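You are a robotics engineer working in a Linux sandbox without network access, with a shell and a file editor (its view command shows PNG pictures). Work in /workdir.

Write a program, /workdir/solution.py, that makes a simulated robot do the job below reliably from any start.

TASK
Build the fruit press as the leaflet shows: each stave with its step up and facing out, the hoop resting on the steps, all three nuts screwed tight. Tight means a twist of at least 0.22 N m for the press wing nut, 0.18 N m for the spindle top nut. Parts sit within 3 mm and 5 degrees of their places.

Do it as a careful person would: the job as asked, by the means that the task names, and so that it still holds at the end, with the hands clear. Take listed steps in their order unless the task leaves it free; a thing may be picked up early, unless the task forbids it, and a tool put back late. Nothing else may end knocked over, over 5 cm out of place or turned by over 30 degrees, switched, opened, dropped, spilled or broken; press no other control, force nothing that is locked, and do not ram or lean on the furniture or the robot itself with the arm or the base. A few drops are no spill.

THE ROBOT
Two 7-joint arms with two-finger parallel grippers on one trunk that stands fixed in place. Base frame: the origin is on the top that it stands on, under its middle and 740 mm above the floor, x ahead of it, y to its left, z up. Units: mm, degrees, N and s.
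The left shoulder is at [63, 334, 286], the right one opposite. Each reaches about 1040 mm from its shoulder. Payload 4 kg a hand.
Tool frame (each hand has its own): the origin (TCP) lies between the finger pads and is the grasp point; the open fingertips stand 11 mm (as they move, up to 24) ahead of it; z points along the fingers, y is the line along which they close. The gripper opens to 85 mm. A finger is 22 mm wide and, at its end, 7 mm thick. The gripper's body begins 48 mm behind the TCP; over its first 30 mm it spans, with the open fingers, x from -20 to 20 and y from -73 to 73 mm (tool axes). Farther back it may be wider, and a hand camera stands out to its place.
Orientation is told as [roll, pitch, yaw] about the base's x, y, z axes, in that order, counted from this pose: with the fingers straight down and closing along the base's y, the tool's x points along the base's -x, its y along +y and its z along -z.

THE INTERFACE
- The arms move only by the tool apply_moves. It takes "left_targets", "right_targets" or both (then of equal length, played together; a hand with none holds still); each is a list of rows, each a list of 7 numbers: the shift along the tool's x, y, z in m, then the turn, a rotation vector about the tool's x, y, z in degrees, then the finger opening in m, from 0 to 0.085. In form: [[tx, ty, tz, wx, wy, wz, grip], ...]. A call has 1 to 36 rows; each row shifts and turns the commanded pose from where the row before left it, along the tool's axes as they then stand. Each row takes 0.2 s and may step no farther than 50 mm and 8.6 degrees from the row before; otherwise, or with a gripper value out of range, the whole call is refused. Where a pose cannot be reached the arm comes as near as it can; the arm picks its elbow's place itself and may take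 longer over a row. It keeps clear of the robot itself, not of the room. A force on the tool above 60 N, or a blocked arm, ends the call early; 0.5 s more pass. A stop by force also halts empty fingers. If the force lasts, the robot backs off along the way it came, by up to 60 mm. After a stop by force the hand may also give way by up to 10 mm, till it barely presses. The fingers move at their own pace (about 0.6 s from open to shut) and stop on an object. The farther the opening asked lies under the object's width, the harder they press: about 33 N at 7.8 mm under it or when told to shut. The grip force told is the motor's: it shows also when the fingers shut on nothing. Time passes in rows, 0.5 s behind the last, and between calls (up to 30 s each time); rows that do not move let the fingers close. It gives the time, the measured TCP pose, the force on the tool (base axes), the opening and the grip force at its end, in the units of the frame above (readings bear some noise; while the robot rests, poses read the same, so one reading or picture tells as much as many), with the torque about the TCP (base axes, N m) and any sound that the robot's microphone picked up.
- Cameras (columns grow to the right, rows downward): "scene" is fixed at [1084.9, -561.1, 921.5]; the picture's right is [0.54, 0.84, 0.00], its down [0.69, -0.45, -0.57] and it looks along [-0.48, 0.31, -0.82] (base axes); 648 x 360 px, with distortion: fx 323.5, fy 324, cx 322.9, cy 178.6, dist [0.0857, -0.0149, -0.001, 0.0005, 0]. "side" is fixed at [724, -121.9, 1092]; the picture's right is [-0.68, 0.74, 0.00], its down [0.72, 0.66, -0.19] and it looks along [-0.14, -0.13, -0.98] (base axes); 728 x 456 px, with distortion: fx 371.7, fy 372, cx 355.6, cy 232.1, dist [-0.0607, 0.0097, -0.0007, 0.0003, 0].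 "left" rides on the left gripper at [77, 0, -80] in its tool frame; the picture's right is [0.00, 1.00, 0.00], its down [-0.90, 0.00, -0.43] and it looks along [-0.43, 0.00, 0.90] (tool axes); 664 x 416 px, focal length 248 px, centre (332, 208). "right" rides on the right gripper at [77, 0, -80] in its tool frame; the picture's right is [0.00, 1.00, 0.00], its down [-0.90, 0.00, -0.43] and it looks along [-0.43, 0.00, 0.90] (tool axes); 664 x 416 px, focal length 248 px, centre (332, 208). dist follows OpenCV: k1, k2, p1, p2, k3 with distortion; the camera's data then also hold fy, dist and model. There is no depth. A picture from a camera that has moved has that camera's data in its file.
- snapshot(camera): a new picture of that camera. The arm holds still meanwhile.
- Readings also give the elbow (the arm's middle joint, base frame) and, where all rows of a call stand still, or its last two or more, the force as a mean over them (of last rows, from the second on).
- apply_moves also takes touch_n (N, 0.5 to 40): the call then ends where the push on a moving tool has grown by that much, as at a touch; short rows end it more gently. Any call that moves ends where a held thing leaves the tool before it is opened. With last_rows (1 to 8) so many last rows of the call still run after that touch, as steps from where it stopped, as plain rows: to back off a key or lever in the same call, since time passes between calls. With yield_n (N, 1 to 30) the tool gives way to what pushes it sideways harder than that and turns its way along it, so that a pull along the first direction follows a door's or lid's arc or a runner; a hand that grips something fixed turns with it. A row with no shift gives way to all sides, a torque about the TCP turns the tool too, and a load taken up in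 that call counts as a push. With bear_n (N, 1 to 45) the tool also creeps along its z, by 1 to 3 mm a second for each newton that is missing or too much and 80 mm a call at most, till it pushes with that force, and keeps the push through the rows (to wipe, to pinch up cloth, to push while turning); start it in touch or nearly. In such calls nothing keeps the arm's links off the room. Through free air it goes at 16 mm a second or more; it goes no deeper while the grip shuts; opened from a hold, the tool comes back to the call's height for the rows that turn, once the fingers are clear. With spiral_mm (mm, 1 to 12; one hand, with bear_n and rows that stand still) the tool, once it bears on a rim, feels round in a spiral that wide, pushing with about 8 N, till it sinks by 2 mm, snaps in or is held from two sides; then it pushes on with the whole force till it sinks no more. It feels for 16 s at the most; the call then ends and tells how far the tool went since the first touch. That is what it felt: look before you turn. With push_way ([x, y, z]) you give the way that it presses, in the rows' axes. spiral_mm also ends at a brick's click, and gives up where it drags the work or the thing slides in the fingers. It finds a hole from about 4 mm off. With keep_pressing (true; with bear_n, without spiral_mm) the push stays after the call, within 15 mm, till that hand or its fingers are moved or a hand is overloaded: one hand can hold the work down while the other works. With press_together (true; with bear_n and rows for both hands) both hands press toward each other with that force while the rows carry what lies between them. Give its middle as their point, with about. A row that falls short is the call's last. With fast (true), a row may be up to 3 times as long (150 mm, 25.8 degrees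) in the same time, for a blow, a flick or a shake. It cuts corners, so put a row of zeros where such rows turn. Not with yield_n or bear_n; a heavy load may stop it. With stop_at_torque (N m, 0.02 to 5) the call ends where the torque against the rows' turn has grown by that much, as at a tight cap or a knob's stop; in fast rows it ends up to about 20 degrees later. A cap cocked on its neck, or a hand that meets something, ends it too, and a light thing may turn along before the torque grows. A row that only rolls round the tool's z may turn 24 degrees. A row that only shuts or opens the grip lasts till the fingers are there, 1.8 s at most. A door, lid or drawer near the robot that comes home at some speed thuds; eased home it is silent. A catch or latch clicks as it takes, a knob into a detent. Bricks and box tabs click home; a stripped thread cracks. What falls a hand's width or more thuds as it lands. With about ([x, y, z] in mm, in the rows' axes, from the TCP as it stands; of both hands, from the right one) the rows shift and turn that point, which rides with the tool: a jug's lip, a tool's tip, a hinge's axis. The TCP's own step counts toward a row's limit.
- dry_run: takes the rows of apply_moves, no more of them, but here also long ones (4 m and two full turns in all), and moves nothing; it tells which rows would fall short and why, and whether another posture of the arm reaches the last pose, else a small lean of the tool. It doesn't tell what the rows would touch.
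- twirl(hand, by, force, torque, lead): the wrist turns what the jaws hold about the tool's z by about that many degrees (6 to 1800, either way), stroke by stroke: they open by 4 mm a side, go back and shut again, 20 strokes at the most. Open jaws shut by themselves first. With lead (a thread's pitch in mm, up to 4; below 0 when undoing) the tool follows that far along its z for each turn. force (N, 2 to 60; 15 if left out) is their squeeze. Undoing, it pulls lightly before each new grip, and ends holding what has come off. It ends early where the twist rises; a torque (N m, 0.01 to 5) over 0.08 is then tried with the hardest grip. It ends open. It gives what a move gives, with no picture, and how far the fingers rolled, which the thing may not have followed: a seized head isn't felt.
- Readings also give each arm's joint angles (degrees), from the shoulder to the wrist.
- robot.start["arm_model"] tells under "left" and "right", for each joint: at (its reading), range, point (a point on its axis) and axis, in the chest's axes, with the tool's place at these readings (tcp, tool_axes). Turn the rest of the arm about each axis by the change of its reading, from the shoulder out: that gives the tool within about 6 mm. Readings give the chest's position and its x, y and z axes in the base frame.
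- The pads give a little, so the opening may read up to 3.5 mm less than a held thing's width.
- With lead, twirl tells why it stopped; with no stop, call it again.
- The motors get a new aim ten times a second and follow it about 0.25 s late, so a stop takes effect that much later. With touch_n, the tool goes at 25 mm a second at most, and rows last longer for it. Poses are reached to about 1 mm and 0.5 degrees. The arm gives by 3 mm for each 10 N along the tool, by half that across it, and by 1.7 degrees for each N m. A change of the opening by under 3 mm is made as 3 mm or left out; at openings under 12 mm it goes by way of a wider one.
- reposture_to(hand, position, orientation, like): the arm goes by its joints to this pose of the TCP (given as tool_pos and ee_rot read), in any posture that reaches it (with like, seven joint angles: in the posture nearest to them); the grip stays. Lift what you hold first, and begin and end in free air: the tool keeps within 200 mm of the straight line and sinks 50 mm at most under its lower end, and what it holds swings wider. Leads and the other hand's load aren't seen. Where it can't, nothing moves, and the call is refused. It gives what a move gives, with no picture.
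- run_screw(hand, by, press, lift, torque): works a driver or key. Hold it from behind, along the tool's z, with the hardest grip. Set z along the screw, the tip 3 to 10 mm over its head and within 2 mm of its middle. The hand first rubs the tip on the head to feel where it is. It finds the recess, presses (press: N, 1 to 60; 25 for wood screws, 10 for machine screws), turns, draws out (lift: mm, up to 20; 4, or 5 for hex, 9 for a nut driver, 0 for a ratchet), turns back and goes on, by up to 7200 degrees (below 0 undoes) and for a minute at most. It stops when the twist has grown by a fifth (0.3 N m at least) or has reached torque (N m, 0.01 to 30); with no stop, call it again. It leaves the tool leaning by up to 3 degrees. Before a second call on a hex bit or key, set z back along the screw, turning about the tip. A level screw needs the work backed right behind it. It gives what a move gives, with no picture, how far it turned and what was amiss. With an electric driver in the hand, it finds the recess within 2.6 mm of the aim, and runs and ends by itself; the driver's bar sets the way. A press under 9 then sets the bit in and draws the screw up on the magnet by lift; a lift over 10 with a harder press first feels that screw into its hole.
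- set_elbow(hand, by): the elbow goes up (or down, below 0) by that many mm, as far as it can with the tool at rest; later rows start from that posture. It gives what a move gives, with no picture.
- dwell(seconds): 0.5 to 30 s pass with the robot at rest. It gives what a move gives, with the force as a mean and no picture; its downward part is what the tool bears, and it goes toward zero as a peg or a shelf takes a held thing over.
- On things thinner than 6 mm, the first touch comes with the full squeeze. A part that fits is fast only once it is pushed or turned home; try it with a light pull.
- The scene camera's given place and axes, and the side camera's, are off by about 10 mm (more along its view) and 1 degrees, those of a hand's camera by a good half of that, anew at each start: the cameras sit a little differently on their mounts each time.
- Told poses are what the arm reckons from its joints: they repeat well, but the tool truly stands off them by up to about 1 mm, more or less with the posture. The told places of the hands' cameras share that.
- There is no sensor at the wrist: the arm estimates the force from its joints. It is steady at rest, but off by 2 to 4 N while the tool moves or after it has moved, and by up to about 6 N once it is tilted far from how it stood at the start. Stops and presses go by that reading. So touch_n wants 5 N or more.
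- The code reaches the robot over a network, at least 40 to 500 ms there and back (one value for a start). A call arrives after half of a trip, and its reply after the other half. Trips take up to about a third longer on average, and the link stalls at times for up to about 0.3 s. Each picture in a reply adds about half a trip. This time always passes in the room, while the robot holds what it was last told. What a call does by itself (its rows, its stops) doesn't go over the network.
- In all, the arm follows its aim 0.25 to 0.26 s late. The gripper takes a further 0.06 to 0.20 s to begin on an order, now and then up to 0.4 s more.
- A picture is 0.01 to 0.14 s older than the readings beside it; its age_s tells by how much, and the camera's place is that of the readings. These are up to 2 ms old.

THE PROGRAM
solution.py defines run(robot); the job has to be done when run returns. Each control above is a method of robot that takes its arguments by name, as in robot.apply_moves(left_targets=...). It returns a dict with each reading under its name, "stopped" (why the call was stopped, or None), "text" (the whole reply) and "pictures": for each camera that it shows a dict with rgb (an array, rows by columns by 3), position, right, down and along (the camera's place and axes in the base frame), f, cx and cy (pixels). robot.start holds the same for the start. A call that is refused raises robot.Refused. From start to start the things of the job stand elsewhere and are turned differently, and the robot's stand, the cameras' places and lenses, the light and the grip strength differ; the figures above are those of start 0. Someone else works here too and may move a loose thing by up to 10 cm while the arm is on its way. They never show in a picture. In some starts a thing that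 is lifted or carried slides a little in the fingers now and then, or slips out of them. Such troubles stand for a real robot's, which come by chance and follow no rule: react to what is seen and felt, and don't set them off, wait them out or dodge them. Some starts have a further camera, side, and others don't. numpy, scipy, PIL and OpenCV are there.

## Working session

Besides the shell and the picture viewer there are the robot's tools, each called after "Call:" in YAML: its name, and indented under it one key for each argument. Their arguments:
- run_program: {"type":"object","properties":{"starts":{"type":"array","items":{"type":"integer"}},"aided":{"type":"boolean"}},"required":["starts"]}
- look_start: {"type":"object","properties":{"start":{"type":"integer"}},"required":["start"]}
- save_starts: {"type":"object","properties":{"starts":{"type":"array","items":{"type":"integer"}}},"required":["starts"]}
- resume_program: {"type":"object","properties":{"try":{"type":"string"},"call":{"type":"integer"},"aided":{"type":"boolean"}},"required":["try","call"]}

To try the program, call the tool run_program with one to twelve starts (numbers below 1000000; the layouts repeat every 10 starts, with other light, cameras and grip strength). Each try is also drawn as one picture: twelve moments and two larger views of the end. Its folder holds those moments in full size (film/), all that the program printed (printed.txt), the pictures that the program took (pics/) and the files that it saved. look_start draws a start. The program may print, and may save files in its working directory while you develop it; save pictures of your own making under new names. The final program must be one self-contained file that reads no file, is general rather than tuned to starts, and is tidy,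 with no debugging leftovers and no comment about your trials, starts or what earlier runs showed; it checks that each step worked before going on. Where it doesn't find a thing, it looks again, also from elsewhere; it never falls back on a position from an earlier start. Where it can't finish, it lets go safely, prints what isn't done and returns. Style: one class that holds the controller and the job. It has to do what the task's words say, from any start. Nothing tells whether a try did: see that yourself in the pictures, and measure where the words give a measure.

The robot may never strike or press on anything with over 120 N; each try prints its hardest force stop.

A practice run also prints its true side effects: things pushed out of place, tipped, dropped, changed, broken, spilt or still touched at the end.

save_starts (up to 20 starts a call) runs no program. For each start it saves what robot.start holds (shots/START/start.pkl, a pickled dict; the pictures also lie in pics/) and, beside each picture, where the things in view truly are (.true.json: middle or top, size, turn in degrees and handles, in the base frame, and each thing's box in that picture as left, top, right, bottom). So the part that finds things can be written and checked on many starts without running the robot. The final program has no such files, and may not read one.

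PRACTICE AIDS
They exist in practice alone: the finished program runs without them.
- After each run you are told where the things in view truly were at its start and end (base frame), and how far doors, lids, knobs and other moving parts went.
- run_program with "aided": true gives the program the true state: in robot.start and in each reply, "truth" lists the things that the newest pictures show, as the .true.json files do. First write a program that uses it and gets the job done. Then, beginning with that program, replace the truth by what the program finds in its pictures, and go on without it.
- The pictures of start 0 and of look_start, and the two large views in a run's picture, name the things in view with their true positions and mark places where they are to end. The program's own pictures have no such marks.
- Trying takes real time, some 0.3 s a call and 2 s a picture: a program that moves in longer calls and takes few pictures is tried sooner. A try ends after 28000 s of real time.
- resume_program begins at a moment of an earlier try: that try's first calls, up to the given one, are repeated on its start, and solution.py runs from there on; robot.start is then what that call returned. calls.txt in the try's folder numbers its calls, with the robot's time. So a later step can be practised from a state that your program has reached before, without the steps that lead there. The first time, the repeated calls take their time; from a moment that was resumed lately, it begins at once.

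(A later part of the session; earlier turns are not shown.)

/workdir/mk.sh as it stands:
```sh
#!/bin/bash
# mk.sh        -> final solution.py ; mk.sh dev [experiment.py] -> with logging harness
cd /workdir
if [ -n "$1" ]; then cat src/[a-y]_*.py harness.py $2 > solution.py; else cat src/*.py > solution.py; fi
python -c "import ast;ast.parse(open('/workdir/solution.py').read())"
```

View /tmp/o.png

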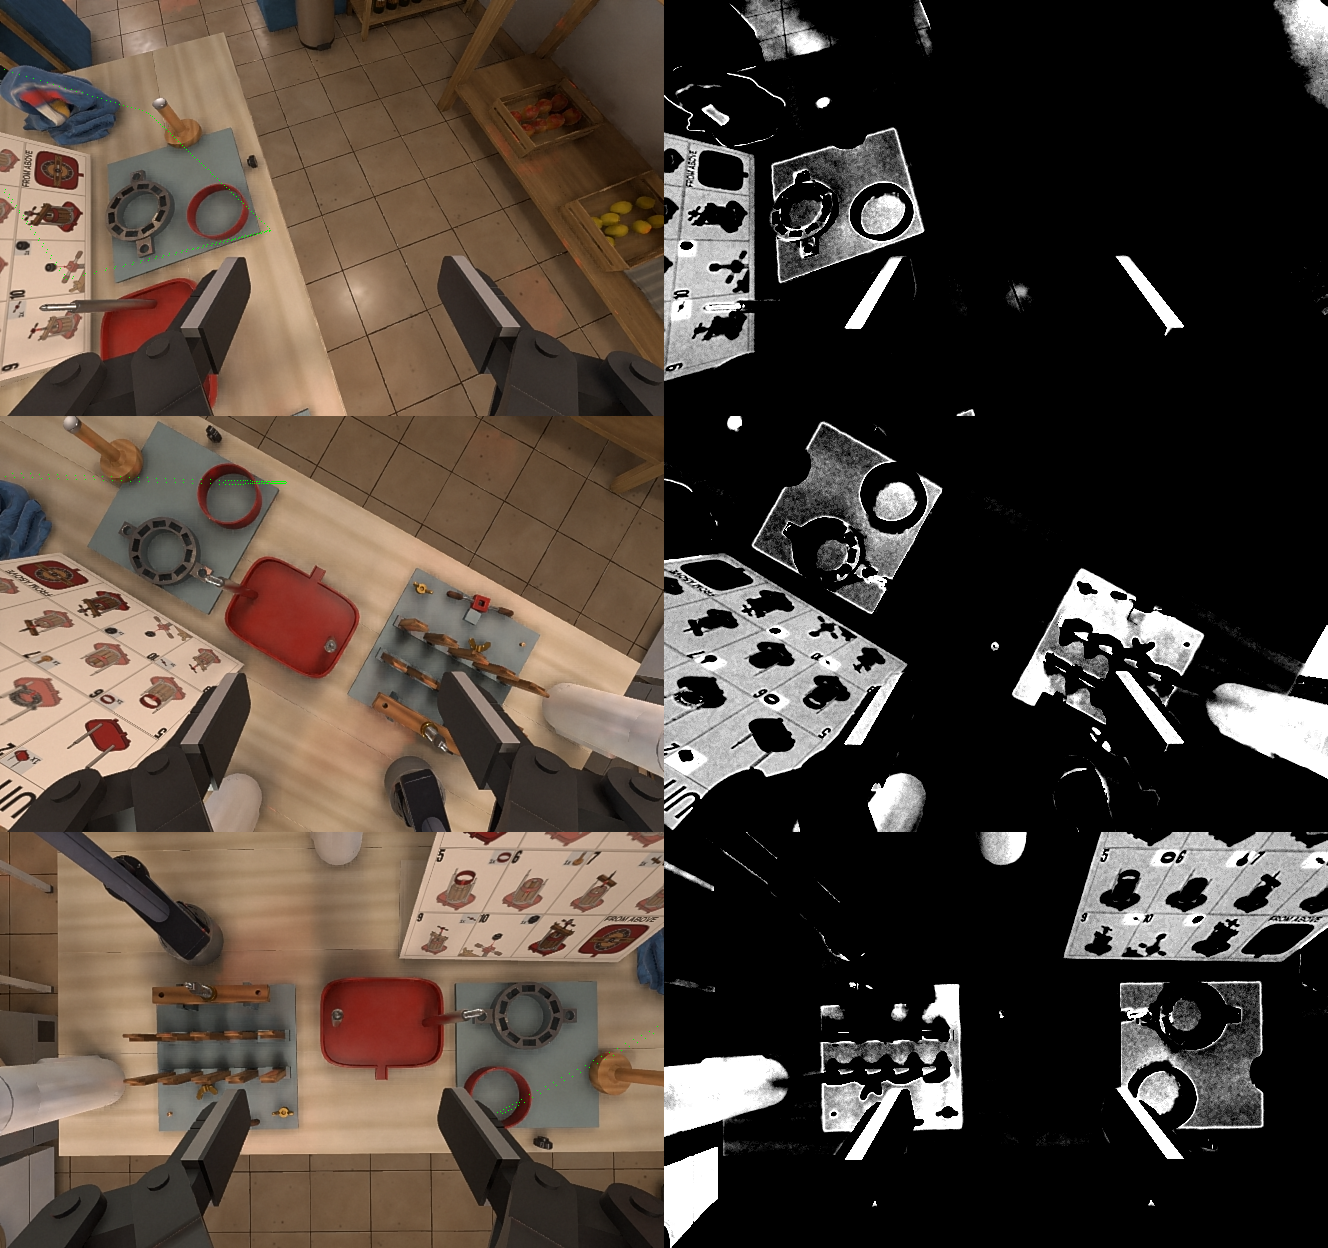

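```bash
cd /workdir; export OMP_NUM_THREADS=1; grep -h "facing margin" runs/02[12]_start*/log.txt | awk '{print $3}' | sort -n | awk '{a[NR]=$1} END{print NR, a[1],a[2],a[3],a[5],a[10],a[int(NR/2)],a[NR]}'; ./mk.sh dev; rm -rf src_old6; cp -r src src_old6
```

```text
196 -0.01 0.00 0.01 0.04 0.07 0.16 0.36
```

Call:
run_program:
  starts: [60,61,62,63,64,65,66,67,68,69]

```text
start 60: the program ran to its end; ended at 1430 s after 566 calls; force stops 0; side effects: none; picture: runs/023_start60/film.png
truly, at the start (base frame, mm): fruit press base middle [559.0, -186.0, 102.0], turned 5.0 degrees; slotted foot ring middle [828.0, -163.0, 17.0], turned 3.0 degrees; oak press stave middle [161.0, -260.0, 59.0], turned 0.0 degrees; oak press stave middle [213.0, -260.0, 59.0], turned 0.0 degrees; oak press stave middle [265.0, -260.0, 59.0], turned 0.0 degrees; oak press stave middle [317.0, -260.0, 59.0], turned 0.0 degrees; oak press stave middle [369.0, -260.0, 59.0], turned 0.0 degrees; oak press stave middle [161.0, -190.0, 59.0], turned 0.0 degrees; oak press stave middle [213.0, -190.0, 59.0], turned 0.0 degrees; oak press stave middle [265.0, -190.0, 59.0], turned 0.0 degrees; oak press stave middle [317.0, -190.0, 59.0], turned 0.0 degrees; oak press stave middle [369.0, -190.0, 59.0], turned 0.0 degrees; press basket hoop middle [776.0, -316.0, 21.0], turned 3.0 degrees; pressing plunger middle [931.0, -268.0, 54.0], turned 3.0 degrees; press beam with spindle middle [265.0, -118.0, 75.0], turned 0.0 degrees; press turning bar middle [265.0, -335.0, 24.0], turned 0.0 degrees
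truly, at the end (base frame, mm): fruit press base middle [559.0, -185.0, 102.0], turned 4.0 degrees; slotted foot ring middle [559.0, -175.0, 39.0], turned -176.0 degrees; oak press stave middle [605.0, -156.0, 81.0], turned 112.0 degrees; oak press stave middle [563.0, -225.0, 81.0], turned 4.0 degrees; oak press stave middle [513.0, -194.0, 81.0], turned -68.0 degrees; oak press stave middle [533.0, -217.0, 81.0], turned -31.0 degrees; oak press stave middle [586.0, -132.0, 81.0], turned 148.0 degrees; oak press stave middle [511.0, -163.0, 81.0], turned -104.0 degrees; oak press stave middle [556.0, -125.0, 81.0], turned -176.0 degrees; oak press stave middle [527.0, -136.0, 81.0], turned -140.0 degrees; oak press stave middle [591.0, -213.0, 81.0], turned 40.0 degrees; oak press stave middle [607.0, -187.0, 81.0], turned 76.0 degrees; press basket hoop middle [560.0, -173.0, 131.0], turned -12.0 degrees; pressing plunger middle [560.0, -174.0, 76.0], turned -131.0 degrees; press beam with spindle middle [559.0, -174.0, 192.0], turned 4.0 degrees; press turning bar middle [559.0, -174.0, 236.0], turned -176.0 degrees
The press is built and its three nuts are tight.

start 61: the program ran to its end; ended at 1749 s after 746 calls; force stops 0; side effects: none; picture: runs/023_start61/film.png
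truly, at the start (base frame, mm): fruit press base middle [559.0, -176.0, 102.0], turned 3.0 degrees; slotted foot ring middle [835.0, -156.0, 17.0], turned -2.0 degrees; oak press stave middle [161.0, -260.0, 59.0], turned 0.0 degrees; oak press stave middle [213.0, -260.0, 59.0], turned 0.0 degrees; oak press stave middle [265.0, -260.0, 59.0], turned 0.0 degrees; oak press stave middle [317.0, -260.0, 59.0], turned 0.0 degrees; oak press stave middle [369.0, -260.0, 59.0], turned 0.0 degrees; oak press stave middle [161.0, -190.0, 59.0], turned 0.0 degrees; oak press stave middle [213.0, -190.0, 59.0], turned 0.0 degrees; oak press stave middle [265.0, -190.0, 59.0], turned 0.0 degrees; oak press stave middle [317.0, -190.0, 59.0], turned 0.0 degrees; oak press stave middle [369.0, -190.0, 59.0], turned 0.0 degrees; press basket hoop middle [789.0, -335.0, 21.0], turned 160.0 degrees; pressing plunger middle [929.0, -269.0, 54.0], turned -2.0 degrees; press beam with spindle middle [265.0, -118.0, 75.0], turned 0.0 degrees; press turning bar middle [197.0, -352.0, 14.0], turned -9.0 degrees
truly, at the end (base frame, mm): fruit press base middle [559.0, -176.0, 102.0], turned 3.0 degrees; slotted foot ring middle [560.0, -166.0, 39.0], turned -177.0 degrees; oak press stave middle [606.0, -148.0, 81.0], turned 111.0 degrees; oak press stave middle [562.0, -216.0, 81.0], turned 3.0 degrees; oak press stave middle [513.0, -183.0, 81.0], turned -69.0 degrees; oak press stave middle [532.0, -208.0, 81.0], turned -33.0 degrees; oak press stave middle [587.0, -124.0, 81.0], turned 147.0 degrees; oak press stave middle [511.0, -153.0, 81.0], turned -105.0 degrees; oak press stave middle [557.0, -116.0, 81.0], turned -177.0 degrees; oak press stave middle [528.0, -127.0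, 81.0], turned -141.0 degrees; oak press stave middle [591.0, -205.0, 81.0], turned 39.0 degrees; oak press stave middle [608.0, -179.0, 81.0], turned 75.0 degrees; press basket hoop middle [561.0, -166.0, 131.0], turned -137.0 degrees; pressing plunger middle [561.0, -166.0, 76.0], turned 176.0 degrees; press beam with spindle middle [560.0, -165.0, 192.0], turned 3.0 degrees; press turning bar middle [559.0, -165.0, 236.0], turned 3.0 degrees
The press is built and its three nuts are tight.

start 62: the program ran to its end; ended at 1661 s after 707 calls; force stops 0; side effects: none; picture: runs/023_start62/film.png
truly, at the start (base frame, mm): fruit press base middle [563.0, -202.0, 102.0], turned -5.0 degrees; slotted foot ring middle [837.0, -151.0, 17.0], turned -2.0 degrees; oak press stave middle [158.0, -245.0, 59.0], turned 2.0 degrees; oak press stave middle [210.0, -243.0, 59.0], turned 2.0 degrees; oak press stave middle [262.0, -241.0, 59.0], turned 2.0 degrees; oak press stave middle [314.0, -239.0, 59.0], turned 2.0 degrees; oak press stave middle [366.0, -237.0, 59.0], turned 2.0 degrees; oak press stave middle [156.0, -175.0, 59.0], turned 2.0 degrees; oak press stave middle [208.0, -173.0, 59.0], turned 2.0 degrees; oak press stave middle [260.0, -171.0, 59.0], turned 2.0 degrees; oak press stave middle [312.0, -169.0, 59.0], turned 2.0 degrees; oak press stave middle [364.0, -167.0, 59.0], turned 2.0 degrees; press basket hoop middle [771.0, -298.0, 21.0], turned -2.0 degrees; pressing plunger middle [972.0, -347.0, 54.0], turned -5.0 degrees; press beam with spindle middle [257.0, -99.0, 75.0], turned 2.0 degrees; press turning bar middle [258.0, -350.0, 14.0], turned 36.0 degrees
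truly, at the end (base frame, mm): fruit press base middle [566.0, -200.0, 102.0], turned -7.0 degrees; slotted foot ring middle [567.0, -189.0, 39.0], turned 173.0 degrees; oak press stave middle [617.0, -179.0, 81.0], turned 101.0 degrees; oak press stave middle [573.0, -139.0, 81.0], turned 173.0 degrees; oak press stave middle [601.0, -152.0, 81.0], turned 137.0 degrees; oak press stave middle [534.0, -226.0, 81.0], turned -43.0 degrees; oak press stave middle [522.0, -167.0, 81.0], turned -115.0 degrees; oak press stave middle [561.0, -238.0, 81.0], turned -7.0 degrees; oak press stave middle [518.0, -198.0, 81.0], turned -79.0 degrees; oak press stave middle [543.0, -145.0, 81.0], turned -151.0 degrees; oak press stave middle [592.0, -233.0, 81.0], turned 29.0 degrees; oak press stave middle [613.0, -209.0, 81.0], turned 65.0 degrees; press basket hoop middle [567.0, -188.0, 131.0], turned -31.0 degrees; pressing plunger middle [567.0, -188.0, 76.0], turned 54.0 degrees; press beam with spindle middle [568.0, -188.0, 192.0], turned 173.0 degrees; press turning bar middle [568.0, -188.0, 236.0], turned -7.0 degrees
The press is built and its three nuts are tight.

start 63: the program ran to its end; ended at 4967 s after 1789 calls; force stops 9, the hardest at 134 N; side effects: ironing board was pushed out of place; napkin creased was pushed out of place; picture: runs/023_start63/film.png
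truly, at the start (base frame, mm): fruit press base middle [554.0, -171.0, 102.0], turned -1.0 degrees; slotted foot ring middle [815.0, -146.0, 17.0], turned 0.0 degrees; oak press stave middle [160.0, -250.0, 59.0], turned -5.0 degrees; oak press stave middle [211.0, -254.0, 59.0], turned -5.0 degrees; oak press stave middle [263.0, -259.0, 59.0], turned -5.0 degrees; oak press stave middle [315.0, -263.0, 59.0], turned -5.0 degrees; oak press stave middle [367.0, -268.0, 59.0], turned -5.0 degrees; oak press stave middle [166.0, -180.0, 59.0], turned -5.0 degrees; oak press stave middle [217.0, -185.0, 59.0], turned -5.0 degrees; oak press stave middle [269.0, -189.0, 59.0], turned -5.0 degrees; oak press stave middle [321.0, -193.0, 59.0], turned -5.0 degrees; oak press stave middle [373.0, -198.0, 59.0], turned -5.0 degrees; press basket hoop middle [782.0, -354.0, 21.0], turned 14.0 degrees; pressing plunger middle [946.0, -341.0, 54.0], turned 96.0 degrees; press beam with spindle middle [275.0, -117.0, 75.0], turned -5.0 degrees; press turning bar middle [257.0, -333.0, 24.0], turned -5.0 degrees
truly, at the end (base frame, mm): fruit press base middle [552.0, -171.0, 102.0], turned -2.0 degrees; slotted foot ring middle [552.0, -159.0, 39.0], turned 178.0 degrees; oak press stave middle [601.0, -146.0, 81.0], turned 106.0 degrees; oak press stave middle [555.0, -109.0, 81.0], turned 178.0 degrees; oak press stave middle [521.0, -198.0, 81.0], turned -38.0 degrees; oak press stave middle [581.0, -201.0, 81.0], turned 34.0 degrees; oak press stave middle [584.0, -120.0, 81.0], turned 142.0 degrees; oak press stave middle [551.0, -209.0, 81.0], turned -2.0 degrees; oak press stave middle [504.0, -173.0, 81.0], turned -74.0 degrees; oak press stave middle [525.0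, -118.0, 81.0], turned -146.0 degrees; oak press stave middle [506.0, -142.0, 81.0], turned -110.0 degrees; oak press stave middle [599.0, -176.0, 81.0], turned 70.0 degrees; press basket hoop middle [553.0, -160.0, 131.0], turned -7.0 degrees; pressing plunger middle [553.0, -159.0, 76.0], turned 73.0 degrees; press beam with spindle middle [553.0, -160.0, 192.0], turned -2.0 degrees; press turning bar middle [552.0, -159.0, 236.0], turned 178.0 degrees
s limit at 83 N (the readings are from after the stop); the commanded pose is now the measured one).
Looking from elsewhere: the hand was stopped on its way (stopped in row 4 (left hand): the force on the tool passed its limit at 67 N (the readings are from after the stop); the commanded pose is now the measured one).
Setback with the top nut: found no clear way for the hand.
Setback with the top nut: found no clear way for the hand.
Leaving out a picture: found no clear way for the hand.
Leaving out a picture: found no clear way for the hand.
Leaving out a picture: found no clear way for the hand.
Leaving out a picture: found no clear way for the hand.
Leaving out a picture: found no clear way for the hand.
Leaving out a picture: found no clear way for the hand.
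Setback with the top nut: found no clear way for the hand.
Setback with the top nut: it is not where it was seen.
Setback with the top nut: it is not where it was seen.
Setback with the top nut: no grip brings it to its place.
Setback with the top nut: no grip brings it to its place.
Setback with the top nut: it is not where it was seen.
CRASH Traceback (most recent call last):
  File "solution.py", line 2208, in run
    try: job(d)
         ~~~^^^
  File "solution.py", line 2211, in job
    def job(d): d.build()
                ~~~~~~~^^
  File "solution.py", line 2111, in build
    self.install(part)
    ~~~~~~~~~~~~^^^^^^
  File "solution.py", line 2194, in install
    self.save(part); super().install(part)
                     ~~~~~~~~~~~~~~~^^^^^^
  File "solution.py", line 2089, in install
    self.advance(part)
    ~~~~~~~~~~~~^^^^^^
  File "solution.py", line 2196, in advance
    self.save(part,False); super().advance(part)
                           ~~~~~~~~~~~~~~~^^^^^^
  File "solution.py", line 2056, in advance
    self.locate(part)
    ~~~~~~~~~~~^^^^^^
  File "solution.py", line 1591, in locate
    self.survey(part, thorough)
    ~~~~~~~~~~~^^^^^^^^^^^^^^^^
  File "solution.py", line 1539, in survey
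    views = self.overview(self.hand, slew=15 * thorough)
  File "solution.py", line 1460, in overview
    views.append(self.look())
                 ~~~~~~~~~^^
  File "solution.py", line 1410, in look
    return self.view_of(self.call("snapshot", camera=self.hand), self.hand)
                        ~~~~~~~~~^^^^^^^^^^^^^^^^^^^^^^^^^^^^^^
  File "solution.py", line 2154, in call
    if time.time()-T0>LIMIT: raise TimeoutError
                             ^^^^^^^^^^^^^^^^^^
TimeoutError

start 64: the program ran to its end; ended at 1583 s after 651 calls; force stops 0; side effects: none; picture: runs/023_start64/film.png
truly, at the start (base frame, mm): fruit press base middle [550.0, -180.0, 102.0], turned 0.0 degrees; slotted foot ring middle [833.0, -149.0, 17.0], turned 2.0 degrees; oak press stave middle [165.0, -264.0, 59.0], turned 2.0 degrees; oak press stave middle [217.0, -263.0, 59.0], turned 2.0 degrees; oak press stave middle [269.0, -261.0, 59.0], turned 2.0 degrees; oak press stave middle [321.0, -260.0, 59.0], turned 2.0 degrees; oak press stave middle [373.0, -258.0, 59.0], turned 2.0 degrees; oak press stave middle [163.0, -194.0, 59.0], turned 2.0 degrees; oak press stave middle [215.0, -193.0, 59.0], turned 2.0 degrees; oak press stave middle [267.0, -191.0, 59.0], turned 2.0 degrees; oak press stave middle [319.0, -190.0, 59.0], turned 2.0 degrees; oak press stave middle [371.0, -188.0, 59.0], turned 2.0 degrees; press basket hoop middle [718.0, -360.0, 18.0], turned -107.0 degrees; pressing plunger middle [935.0, -256.0, 54.0], turned 2.0 degrees; press beam with spindle middle [265.0, -119.0, 75.0], turned 2.0 degrees; press turning bar middle [249.0, -349.0, 20.0], turned -102.0 degrees
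truly, at the end (base frame, mm): fruit press base middle [551.0, -180.0, 102.0], turned 0.0 degrees; slotted foot ring middle [552.0, -169.0, 39.0], turned -180.0 degrees; oak press stave middle [599.0, -153.0, 81.0], turned 108.0 degrees; oak press stave middle [552.0, -119.0, 81.0], turned -179.0 degrees; oak press stave middle [581.0, -128.0, 81.0], turned 144.0 degrees; oak press stave middle [523.0, -209.0, 81.0], turned -36.0 degrees; oak press stave middle [505.0, -154.0, 81.0], turned -108.0 degrees; oak press stave middle [552.0, -218.0, 81.0], turned 0.0 degrees; oak press stave middle [505.0, -184.0, 81.0], turned -72.0 degrees; oak press stave middle [523.0, -129.0, 81.0], turned -144.0 degrees; oak press stave middle [581.0, -209.0, 81.0], turned 36.0 degrees; oak press stave middle [599.0, -184.0, 81.0], turned 72.0 degrees; press basket hoop middle [553.0, -170.0, 131.0], turned -24.0 degrees; pressing plunger middle [553.0, -169.0, 76.0], turned -3.0 degrees; press beam with spindle middle [552.0, -168.0, 192.0], turned 0.0 degrees; press turning bar middle [552.0, -168.0, 236.0], turned 0.0 degrees
Setback with the wing nut: the fingers did not get hold of it.
Setback with the wing nut: the fingers did not get hold of it.
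Setback with the wing nut: it slipped out of the fingers.
Setback with the wing nut: the hand was stopped on its way (stopped in row 6 (right hand): the held thing left the tool; the commanded pose is now the measured one).
Setback with the bar: it did not come up with the hand.
The press is built and its three nuts are tight.

start 65: the program ran to its end; ended at 2249 s after 829 calls; force stops 4, the hardest at 96 N; side effects: none; picture: runs/023_start65/film.png
truly, at the start (base frame, mm): fruit press base middle [550.0, -180.0, 102.0], turned 0.0 degrees; slotted foot ring middle [825.0, -156.0, 17.0], turned 0.0 degrees; oak press stave middle [166.0, -255.0, 59.0], turned -1.0 degrees; oak press stave middle [218.0, -256.0, 59.0], turned -1.0 degrees; oak press stave middle [270.0, -257.0, 59.0], turned -1.0 degrees; oak press stave middle [322.0, -258.0, 59.0], turned -1.0 degrees; oak press stave middle [374.0, -258.0, 59.0], turned -1.0 degrees; oak press stave middle [167.0, -185.0, 59.0], turned -1.0 degrees; oak press stave middle [219.0, -186.0, 59.0], turned -1.0 degrees; oak press stave middle [271.0, -187.0, 59.0], turned -1.0 degrees; oak press stave middle [323.0, -188.0, 59.0], turned -1.0 degrees; oak press stave middle [375.0, -188.0, 59.0], turned -1.0 degrees; press basket hoop middle [683.0, -353.0, 18.0], turned 169.0 degrees; pressing plunger middle [827.0, -276.0, 54.0], turned -81.0 degrees; press beam with spindle middle [272.0, -115.0, 75.0], turned -1.0 degrees; press turning bar middle [324.0, -389.0, 14.0], turned 158.0 degrees
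truly, at the end (base frame, mm): fruit press base middle [550.0, -180.0, 102.0], turned 0.0 degrees; slotted foot ring middle [551.0, -168.0, 39.0], turned 180.0 degrees; oak press stave middle [599.0, -153.0, 81.0], turned 108.0 degrees; oak press stave middle [551.0, -118.0, 81.0], turned 180.0 degrees; oak press stave middle [522.0, -209.0, 81.0], turned -36.0 degrees; oak press stave middle [580.0, -128.0, 81.0], turned 144.0 degrees; oak press stave middle [503.0, -153.0, 81.0], turned -108.0 degrees; oak press stave middle [551.0, -218.0, 81.0], turned 0.0 degrees; oak press stave middle [504.0, -184.0, 81.0], turned -72.0 degrees; oak press stave middle [522.0, -128.0, 81.0], turned -144.0 degrees; oak press stave middle [580.0, -209.0, 81.0], turned 36.0 degrees; oak press stave middle [598.0, -184.0, 81.0], turned 72.0 degrees; press basket hoop middle [552.0, -168.0, 131.0], turned -71.0 degrees; pressing plunger middle [551.0, -168.0, 76.0], turned 119.0 degrees; press beam with spindle middle [551.0, -168.0, 192.0], turned 0.0 degrees; press turning bar middle [551.0, -168.0, 236.0], turned -180.0 degrees
Setback with the stave: it slipped out of the fingers.
Setback with the stave: it slipped out of the fingers.
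Setback with the stave: the hand was stopped on its way (stopped in row 10 (left hand): the force on the tool passed its limit at 96 N (the readings are from after the stop); the commanded pose is now the measured one).
Setback with the stave: the hand was stopped on its way (stopped in row 3 (left hand): the force on the tool passed its limit at 91 N (the readings are from after the stop); the commanded pose is now the measured one).
Setback with the stave: the hand was stopped on its way (stopped in row 3 (left hand): the force on the tool passed its limit at 93 N (the readings are from after the stop); the commanded pose is now the measured one).
Setback with the stave: the hand was stopped on its way (stopped in row 3 (left hand): the force on the tool passed its limit at 95 N (the readings are from after the stop); the commanded pose is now the measured one).
Setback with the wing nut: the fingers did not get hold of it.
Setback with the wing nut: it did not come up with the hand.
Setback with the wing nut: the fingers did not get hold of it.
The press is built and its three nuts are tight.

start 66: the program ran to its end; ended at 4629 s after 1763 calls; force stops 24, the hardest at 95 N; side effects: ironing board tipped; iron tipped; iron on the floor; fp hoop on the floor; fp leaflet on the floor; ironing board was pushed out of place; picture: runs/023_start66/film.png
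truly, at the start (base frame, mm): fruit press base middle [376.0, 124.0, 102.0], turned 42.0 degrees; slotted foot ring middle [564.0, 338.0, 17.0], turned 41.0 degrees; oak press stave middle [126.0, -210.0, 59.0], turned 41.0 degrees; oak press stave middle [165.0, -175.0, 59.0], turned 41.0 degrees; oak press stave middle [204.0, -141.0, 59.0], turned 41.0 degrees; oak press stave middle [242.0, -106.0, 59.0], turned 41.0 degrees; oak press stave middle [281.0, -72.0, 59.0], turned 41.0 degrees; oak press stave middle [79.0, -157.0, 59.0], turned 41.0 degrees; oak press stave middle [118.0, -123.0, 59.0], turned 41.0 degrees; oak press stave middle [157.0, -89.0, 59.0], turned 41.0 degrees; oak press stave middle [196.0, -54.0, 59.0], turned 41.0 degrees; oak press stave middle [235.0, -20.0, 59.0], turned 41.0 degrees; press basket hoop middle [616.0, 158.0, 21.0], turned -136.0 degrees; pressing plunger middle [788.0, 326.0, 52.0], turned 126.0 degrees; press beam with spindle middle [109.0, -35.0, 75.0], turned 41.0 degrees; press turning bar middle [384.0, -151.0, 14.0], turned 42.0 degrees
truly, at the end (base frame, mm): 
from elsewhere: the hand was stopped on its way (stopped in row 3 (left hand): the force on the tool passed its limit at 75 N (the readings are from after the stop); the commanded pose is now the measured one).
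Looking from elsewhere: the hand was stopped on its way (stopped in row 5 (left hand): the force on the tool passed its limit at 69 N (the readings are from after the stop); the commanded pose is now the measured one).
Looking from elsewhere: the hand was stopped on its way (stopped in row 5 (left hand): the force on the tool passed its limit at 76 N (the readings are from after the stop); the commanded pose is now the measured one).
Setback with the hoop: it is nowhere to be seen.
Looking from elsewhere: the hand was stopped on its way (stopped in row 6 (left hand): the arm was blocked (hand on something outside); the commanded pose is now the measured one).
Looking from elsewhere: the hand was stopped on its way (stopped in row 2 (left hand): the arm was blocked (hand on something outside); the commanded pose is now the measured one).
Looking from elsewhere: the hand was stopped on its way (stopped in row 2 (left hand): the arm was blocked (hand on something outside); the commanded pose is now the measured one).
Looking from elsewhere: the hand was stopped on its way (stopped in row 3 (left hand): the force on the tool passed its limit at 60 N (the readings are from after the stop); the commanded pose is now the measured one).
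Setback with the hoop: it is nowhere to be seen.
Setback with the hoop: it is not where it was seen.
Setback with the hoop: it is nowhere to be seen.
Setback with the hoop: it is nowhere to be seen.
Setback with the hoop: it is nowhere to be seen.
Setback with the hoop: it is nowhere to be seen.
Setback with the hoop: it is nowhere to be seen.
Setback with the hoop: it is nowhere to be seen.
Setback with the hoop: it is nowhere to be seen.
Setback with the hoop: it is nowhere to be seen.
Setback with the hoop: it is nowhere to be seen.
Setback with the hoop: it is nowhere to be seen.
Setback with the hoop: it is nowhere to be seen.
Setback with the hoop: it is nowhere to be seen.
Setback with the hoop: it is nowhere to be seen.
Setback with the hoop: it is nowhere to be seen.
Setback with the hoop: it is nowhere to be seen.
Setback with the hoop: it is nowhere to be seen.
Setback with the hoop: it is nowhere to be seen.
Giving up: the hoop would not go in.
Not in place: hoop, plunger, beam, wing nut, wing nut, bar, top nut.

start 67: the program ran to its end; ended at 2209 s after 867 calls; force stops 0; side effects: none; picture: runs/023_start67/film.png
truly, at the start (base frame, mm): fruit press base middle [550.0, -193.0, 102.0], turned -10.0 degrees; slotted foot ring middle [850.0, -171.0, 17.0], turned 169.0 degrees; oak press stave middle [164.0, -244.0, 59.0], turned -1.0 degrees; oak press stave middle [216.0, -245.0, 59.0], turned -1.0 degrees; oak press stave middle [268.0, -246.0, 59.0], turned -1.0 degrees; oak press stave middle [320.0, -246.0, 59.0], turned -1.0 degrees; oak press stave middle [372.0, -247.0, 59.0], turned -1.0 degrees; oak press stave middle [164.0, -174.0, 59.0], turned -1.0 degrees; oak press stave middle [216.0, -175.0,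 59.0], turned -1.0 degrees; oak press stave middle [268.0, -176.0, 59.0], turned -1.0 degrees; oak press stave middle [320.0, -176.0, 59.0], turned -1.0 degrees; oak press stave middle [372.0, -177.0, 59.0], turned -1.0 degrees; press basket hoop middle [764.0, -323.0, 21.0], turned -1.0 degrees; pressing plunger middle [985.0, -341.0, 52.0], turned -64.0 degrees; press beam with spindle middle [269.0, -104.0, 75.0], turned -1.0 degrees; press turning bar middle [267.0, -321.0, 24.0], turned -1.0 degrees
truly, at the end (base frame, mm): fruit press base middle [550.0, -194.0, 102.0], turned -8.0 degrees; slotted foot ring middle [551.0, -184.0, 39.0], turned -8.0 degrees; oak press stave middle [601.0, -175.0, 81.0], turned 100.0 degrees; oak press stave middle [559.0, -134.0, 81.0], turned 172.0 degrees; oak press stave middle [516.0, -219.0, 81.0], turned -44.0 degrees; oak press stave middle [586.0, -147.0, 81.0], turned 136.0 degrees; oak press stave middle [507.0, -161.0, 81.0], turned -116.0 degrees; oak press stave middle [544.0, -233.0, 81.0], turned -8.0 degrees; oak press stave middle [502.0, -191.0, 81.0], turned -80.0 degrees; oak press stave middle [528.0, -139.0, 81.0], turned -152.0 degrees; oak press stave middle [574.0, -228.0, 81.0], turned 28.0 degrees; oak press stave middle [596.0, -206.0, 81.0], turned 64.0 degrees; press basket hoop middle [552.0, -184.0, 131.0], turned -10.0 degrees; pressing plunger middle [553.0, -184.0, 76.0], turned -146.0 degrees; press beam with spindle middle [551.0, -183.0, 192.0], turned -8.0 degrees; press turning bar middle [551.0, -183.0, 236.0], turned 174.0 degrees
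The press is built and its three nuts are tight.

start 68: the program ran to its end; ended at 2360 s after 991 calls; force stops 0; side effects: none; picture: runs/023_start68/film.png
truly, at the start (base frame, mm): fruit press base middle [550.0, -180.0, 102.0], turned 0.0 degrees; slotted foot ring middle [874.0, -155.0, 17.0], turned 170.0 degrees; oak press stave middle [161.0, -260.0, 59.0], turned 0.0 degrees; oak press stave middle [213.0, -260.0, 59.0], turned 0.0 degrees; oak press stave middle [265.0, -260.0, 59.0], turned 0.0 degrees; oak press stave middle [317.0, -260.0, 59.0], turned 0.0 degrees; oak press stave middle [369.0, -260.0, 59.0], turned 0.0 degrees; oak press stave middle [161.0, -190.0, 59.0], turned 0.0 degrees; oak press stave middle [213.0, -190.0, 59.0], turned 0.0 degrees; oak press stave middle [265.0, -190.0, 59.0], turned 0.0 degrees; oak press stave middle [317.0, -190.0, 59.0], turned 0.0 degrees; oak press stave middle [369.0, -190.0, 59.0], turned 0.0 degrees; press basket hoop middle [753.0, -334.0, 21.0], turned -40.0 degrees; pressing plunger middle [984.0, -359.0, 52.0], turned 62.0 degrees; press beam with spindle middle [265.0, -118.0, 75.0], turned 0.0 degrees; press turning bar middle [237.0, -347.0, 20.0], turned -124.0 degrees
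truly, at the end (base frame, mm): fruit press base middle [548.0, -180.0, 102.0], turned -1.0 degrees; slotted foot ring middle [549.0, -169.0, 39.0], turned 179.0 degrees; oak press stave middle [597.0, -154.0, 81.0], turned 107.0 degrees; oak press stave middle [550.0, -119.0, 81.0], turned 179.0 degrees; oak press stave middle [579.0, -128.0, 81.0], turned 143.0 degrees; oak press stave middle [519.0, -209.0, 81.0], turned -36.0 degrees; oak press stave middle [502.0, -152.0, 81.0], turned -109.0 degrees; oak press stave middle [548.0, -219.0, 81.0], turned -1.0 degrees; oak press stave middle [501.0, -183.0, 81.0], turned -73.0 degrees; oak press stave middle [520.0, -128.0, 81.0], turned -145.0 degrees; oak press stave middle [578.0, -210.0, 81.0], turned 35.0 degrees; oak press stave middle [596.0, -185.0, 81.0], turned 71.0 degrees; press basket hoop middle [549.0, -168.0, 131.0], turned -160.0 degrees; pressing plunger middle [548.0, -168.0, 76.0], turned 114.0 degrees; press beam with spindle middle [548.0, -168.0, 192.0], turned -1.0 degrees; press turning bar middle [548.0, -169.0, 236.0], turned -1.0 degrees
Setback with the ring: it does not go into its place.
Setback with the hoop: the hand was stopped on its way (stopped in row 3 (right hand): the held thing left the tool; the commanded pose is now the measured one).
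Setback with the wing nut: the fingers did not get hold of it.
Setback with the wing nut: found no clear way for the hand.
Looking from elsewhere: found no clear way for the hand.
Setback with the wing nut: the fingers did not get hold of it.
The press is built and its three nuts are tight.

start 69: the program ran to its end; ended at 2206 s after 767 calls; force stops 0; side effects: none; picture: runs/023_start69/film.png
truly, at the start (base frame, mm): fruit press base middle [374.0, 122.0, 102.0], turned 44.0 degrees; slotted foot ring middle [552.0, 332.0, 17.0], turned 45.0 degrees; oak press stave middle [151.0, -218.0, 59.0], turned 46.0 degrees; oak press stave middle [188.0, -180.0, 59.0], turned 46.0 degrees; oak press stave middle [224.0, -143.0, 59.0], turned 46.0 degrees; oak press stave middle [260.0, -106.0, 59.0], turned 46.0 degrees; oak press stave middle [297.0, -69.0, 59.0], turned 46.0 degrees; oak press stave middle [101.0, -169.0, 59.0], turned 46.0 degrees; oak press stave middle [137.0, -132.0, 59.0], turned 46.0 degrees; oak press stave middle [174.0, -94.0, 59.0], turned 46.0 degrees; oak press stave middle [210.0, -57.0, 59.0], turned 46.0 degrees; oak press stave middle [246.0, -20.0, 59.0], turned 46.0 degrees; press basket hoop middle [616.0, 183.0, 21.0], turned 45.0 degrees; pressing plunger middle [747.0, 371.0, 51.0], turned 47.0 degrees; press beam with spindle middle [122.0, -44.0, 75.0], turned 46.0 degrees; press turning bar middle [298.0, -217.0, 14.0], turned 56.0 degrees
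truly, at the end (base frame, mm): fruit press base middle [374.0, 121.0, 102.0], turned 45.0 degrees; slotted foot ring middle [368.0, 129.0, 39.0], turned 45.0 degrees; oak press stave middle [360.0, 178.0, 81.0], turned -171.0 degrees; oak press stave middle [390.0, 174.0, 81.0], turned 153.0 degrees; oak press stave middle [403.0, 94.0, 81.0], turned 45.0 degrees; oak press stave middle [417.0, 122.0, 81.0], turned 81.0 degrees; oak press stave middle [376.0, 80.0, 81.0], turned 9.0 degrees; oak press stave middle [345.0, 85.0, 81.0], turned -27.0 degrees; oak press stave middle [332.0, 165.0, 81.0], turned -135.0 degrees; oak press stave middle [318.0, 138.0, 81.0], turned -99.0 degrees; oak press stave middle [323.0, 107.0, 81.0], turned -63.0 degrees; oak press stave middle [412.0, 152.0, 81.0], turned 117.0 degrees; press basket hoop middle [368.0, 128.0, 131.0], turned 31.0 degrees; pressing plunger middle [368.0, 128.0, 76.0], turned -62.0 degrees; press beam with spindle middle [366.0, 129.0, 192.0], turned -135.0 degrees; press turning bar middle [367.0, 129.0, 236.0], turned -135.0 degrees
Setback with the hoop: the hand was stopped on its way (stopped in row 18 (left hand): the held thing left the tool; the commanded pose is now the measured one).
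Setback with the wing nut: the fingers did not get hold of it.
Setback with the wing nut: the fingers did not get hold of it.
Setback with the wing nut: the fingers did not get hold of it.
Setback with the wing nut: the fingers did not get hold of it.
Setback with the wing nut: the fingers did not get hold of it.
Setback with the wing nut: the fingers did not get hold of it.
The press is built and its three nuts are tight.
```

```bash
cd /workdir; for s in 66; do grep -n "====\|PLAN\|EXAMINED\|Setback\|Looking from\|Leaving" runs/023_start$s/log.txt | cut -c1-200 | grep -v "PLAN stave" | head -60; done
```

```text
67:==== ring: call 29, t61.8, real 245 s, cpu 47 s, 223 MB
75:EXAMINED ring True [564.3, 338.1, 8.0] rpy [0.0, -0.0, 41.3]
76:PLAN ring left final True score -2.8 w24.5 grip [27.0, 43.2, 30.8] rpy [0.0, -10.0, -36.0] tilt 10->10 to [369.0, 131.3, 30.0] rpy [0.0, 0.0, -138.0] 7.9s
109:==== stave: call 51, t144.8, real 348 s, cpu 63 s, 223 MB
142:==== stave: call 67, t179.3, real 393 s, cpu 65 s, 223 MB
175:==== stave: call 81, t205.0, real 436 s, cpu 67 s, 223 MB
207:==== stave: call 96, t236.5, real 490 s, cpu 69 s, 223 MB
238:==== stave: call 110, t261.3, real 533 s, cpu 71 s, 223 MB
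269:==== stave: call 124, t287.7, real 580 s, cpu 73 s, 223 MB
302:==== stave: call 138, t310.1, real 615 s, cpu 75 s, 223 MB
335:==== stave: call 152, t332.3, real 651 s, cpu 77 s, 223 MB
369:==== stave: call 168, t359.1, real 699 s, cpu 78 s, 223 MB
400:==== stave: call 182, t381.6, real 732 s, cpu 80 s, 223 MB
431:==== hoop: call 196, t403.0, real 768 s, cpu 82 s, 223 MB
440:EXAMINED hoop True [616.3, 158.0, 8.0] rpy [-0.0, 0.0, -0.0]
441:PLAN hoop left final True score 1.3 w4 grip [53.5, 0.0, 43.4] rpy [0.0, 0.0, -90.0] tilt 0->0 to [368.7, 131.0, 118.0] rpy [0.0, 0.0, 161.7] 3.6s
456:Setback with the hoop: the hand was stopped on its way (stopped in row 10 (left hand): the held thing left the tool; the commanded pose is now the measured one).
469:EXAMINED hoop False None
512:EXAMINED hoop False None
594:EXAMINED hoop False None
604:EXAMINED hoop False None
618:EXAMINED hoop False None
619:Setback with the hoop: it is nowhere to be seen.
665:EXAMINED hoop False None
745:EXAMINED hoop False None
756:EXAMINED hoop False None
757:Setback with the hoop: it is nowhere to be seen.
806:EXAMINED hoop False None
884:EXAMINED hoop False None
895:EXAMINED hoop False None
896:Setback with the hoop: it is nowhere to be seen.
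938:Looking from elsewhere: the hand was stopped on its way (stopped in row 22 (left hand): the force on the tool passed its limit at 75 N (the readings are from after the stop); the commanded pose is
941:Looking from elsewhere: the hand was stopped on its way (stopped in row 3 (left hand): the force on the tool passed its limit at 92 N (the readings are from after the stop); the commanded pose is 
944:Looking from elsewhere: the hand was stopped on its way (stopped in row 3 (left hand): the force on the tool passed its limit at 78 N (the readings are from after the stop); the commanded pose is 
960:EXAMINED hoop False None
965:Looking from elsewhere: the hand was stopped on its way (stopped in row 8 (left hand): the force on the tool passed its limit at 72 N (the readings are from after the stop); the commanded pose is 
968:Looking from elsewhere: the hand was stopped on its way (stopped in row 2 (left hand): the force on the tool passed its limit at 79 N (the readings are from after the stop); the commanded pose is 
971:Looking from elsewhere: the hand was stopped on its way (stopped in row 2 (left hand): the force on the tool passed its limit at 83 N (the readings are from after the stop); the commanded pose is 
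976:Looking from elsewhere: the hand was stopped on its way (stopped in row 6 (left hand): the force on the tool passed its limit at 76 N (the readings are from after the stop); the commanded pose is 
979:Looking from elsewhere: the hand was stopped on its way (stopped in row 6 (left hand): the force on the tool passed its limit at 70 N (the readings are from after the stop); the commanded pose is 
982:Looking from elsewhere: the hand was stopped on its way (stopped in row 3 (left hand): the force on the tool passed its limit at 92 N (the readings are from after the stop); the commanded pose is 
990:EXAMINED hoop False None
993:Looking from elsewhere: the hand was stopped on its way (stopped in row 5 (left hand): the force on the tool passed its limit at 77 N (the readings are from after the stop); the commanded pose is 
996:Looking from elsewhere: the hand was stopped on its way (stopped in row 7 (left hand): the force on the tool passed its limit at 75 N (the readings are from after the stop); the commanded pose is 
999:Looking from elsewhere: the hand was stopped on its way (stopped in row 2 (left hand): the force on the tool passed its limit at 87 N (the readings are from after the stop); the commanded pose is 
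1008:Looking from elsewhere: found no clear way for the hand.
1012:Looking from elsewhere: the hand was stopped on its way (stopped in row 5 (right hand): the force on the tool passed its limit at 66 N (the readings are from after the stop); the commanded pose i
1019:Looking from elsewhere: the hand was stopped on its way (stopped in row 8 (left hand): the force on the tool passed its limit at 66 N (the readings are from after the stop); the commanded pose is
1022:Looking from elsewhere: the hand was stopped on its way (stopped in row 3 (left hand): the force on the tool passed its limit at 72 N (the readings are from after the stop); the commanded pose is
1025:Looking from elsewhere: the hand was stopped on its way (stopped in row 8 (left hand): the force on the tool passed its limit at 72 N (the readings are from after the stop); the commanded pose is
1031:Looking from elsewhere: the hand was stopped on its way (stopped in row 8 (right hand): the force on the tool passed its limit at 79 N (the readings are from after the stop); the commanded pose i
1034:Looking from elsewhere: the hand was stopped on its way (stopped in row 5 (right hand): the arm was blocked (hand on something outside); the commanded pose is now the measured one).
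1045:EXAMINED hoop False None
1119:Looking from elsewhere: the hand was stopped on its way (stopped in row 7 (left hand): the force on the tool passed its limit at 95 N (the readings are from after the stop); the commanded pose is
1122:Looking from elsewhere: the hand was stopped on its way (stopped in row 3 (left hand): the force on the tool passed its limit at 73 N (the readings are from after the stop); the commanded pose is
1125:Looking from elsewhere: the hand was stopped on its way (stopped in row 3 (left hand): the force on the tool passed its limit at 90 N (the readings are from after the stop); the commanded pose is
1130:Looking from elsewhere: the hand was stopped on its way (stopped in row 3 (left hand): the force on the tool passed its limit at 75 N (the readings are from after the stop); the commanded pose is
1133:Looking from elsewhere: the hand was stopped on its way (stopped in row 5 (left hand): the force on the tool passed its limit at 69 N (the readings are from after the stop); the commanded pose is
1136:Looking from elsewhere: the hand was stopped on its way (stopped in row 5 (left hand): the force on the tool passed its limit at 76 N (the readings are from after the stop); the commanded pose is
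1144:EXAMINED hoop False None
```

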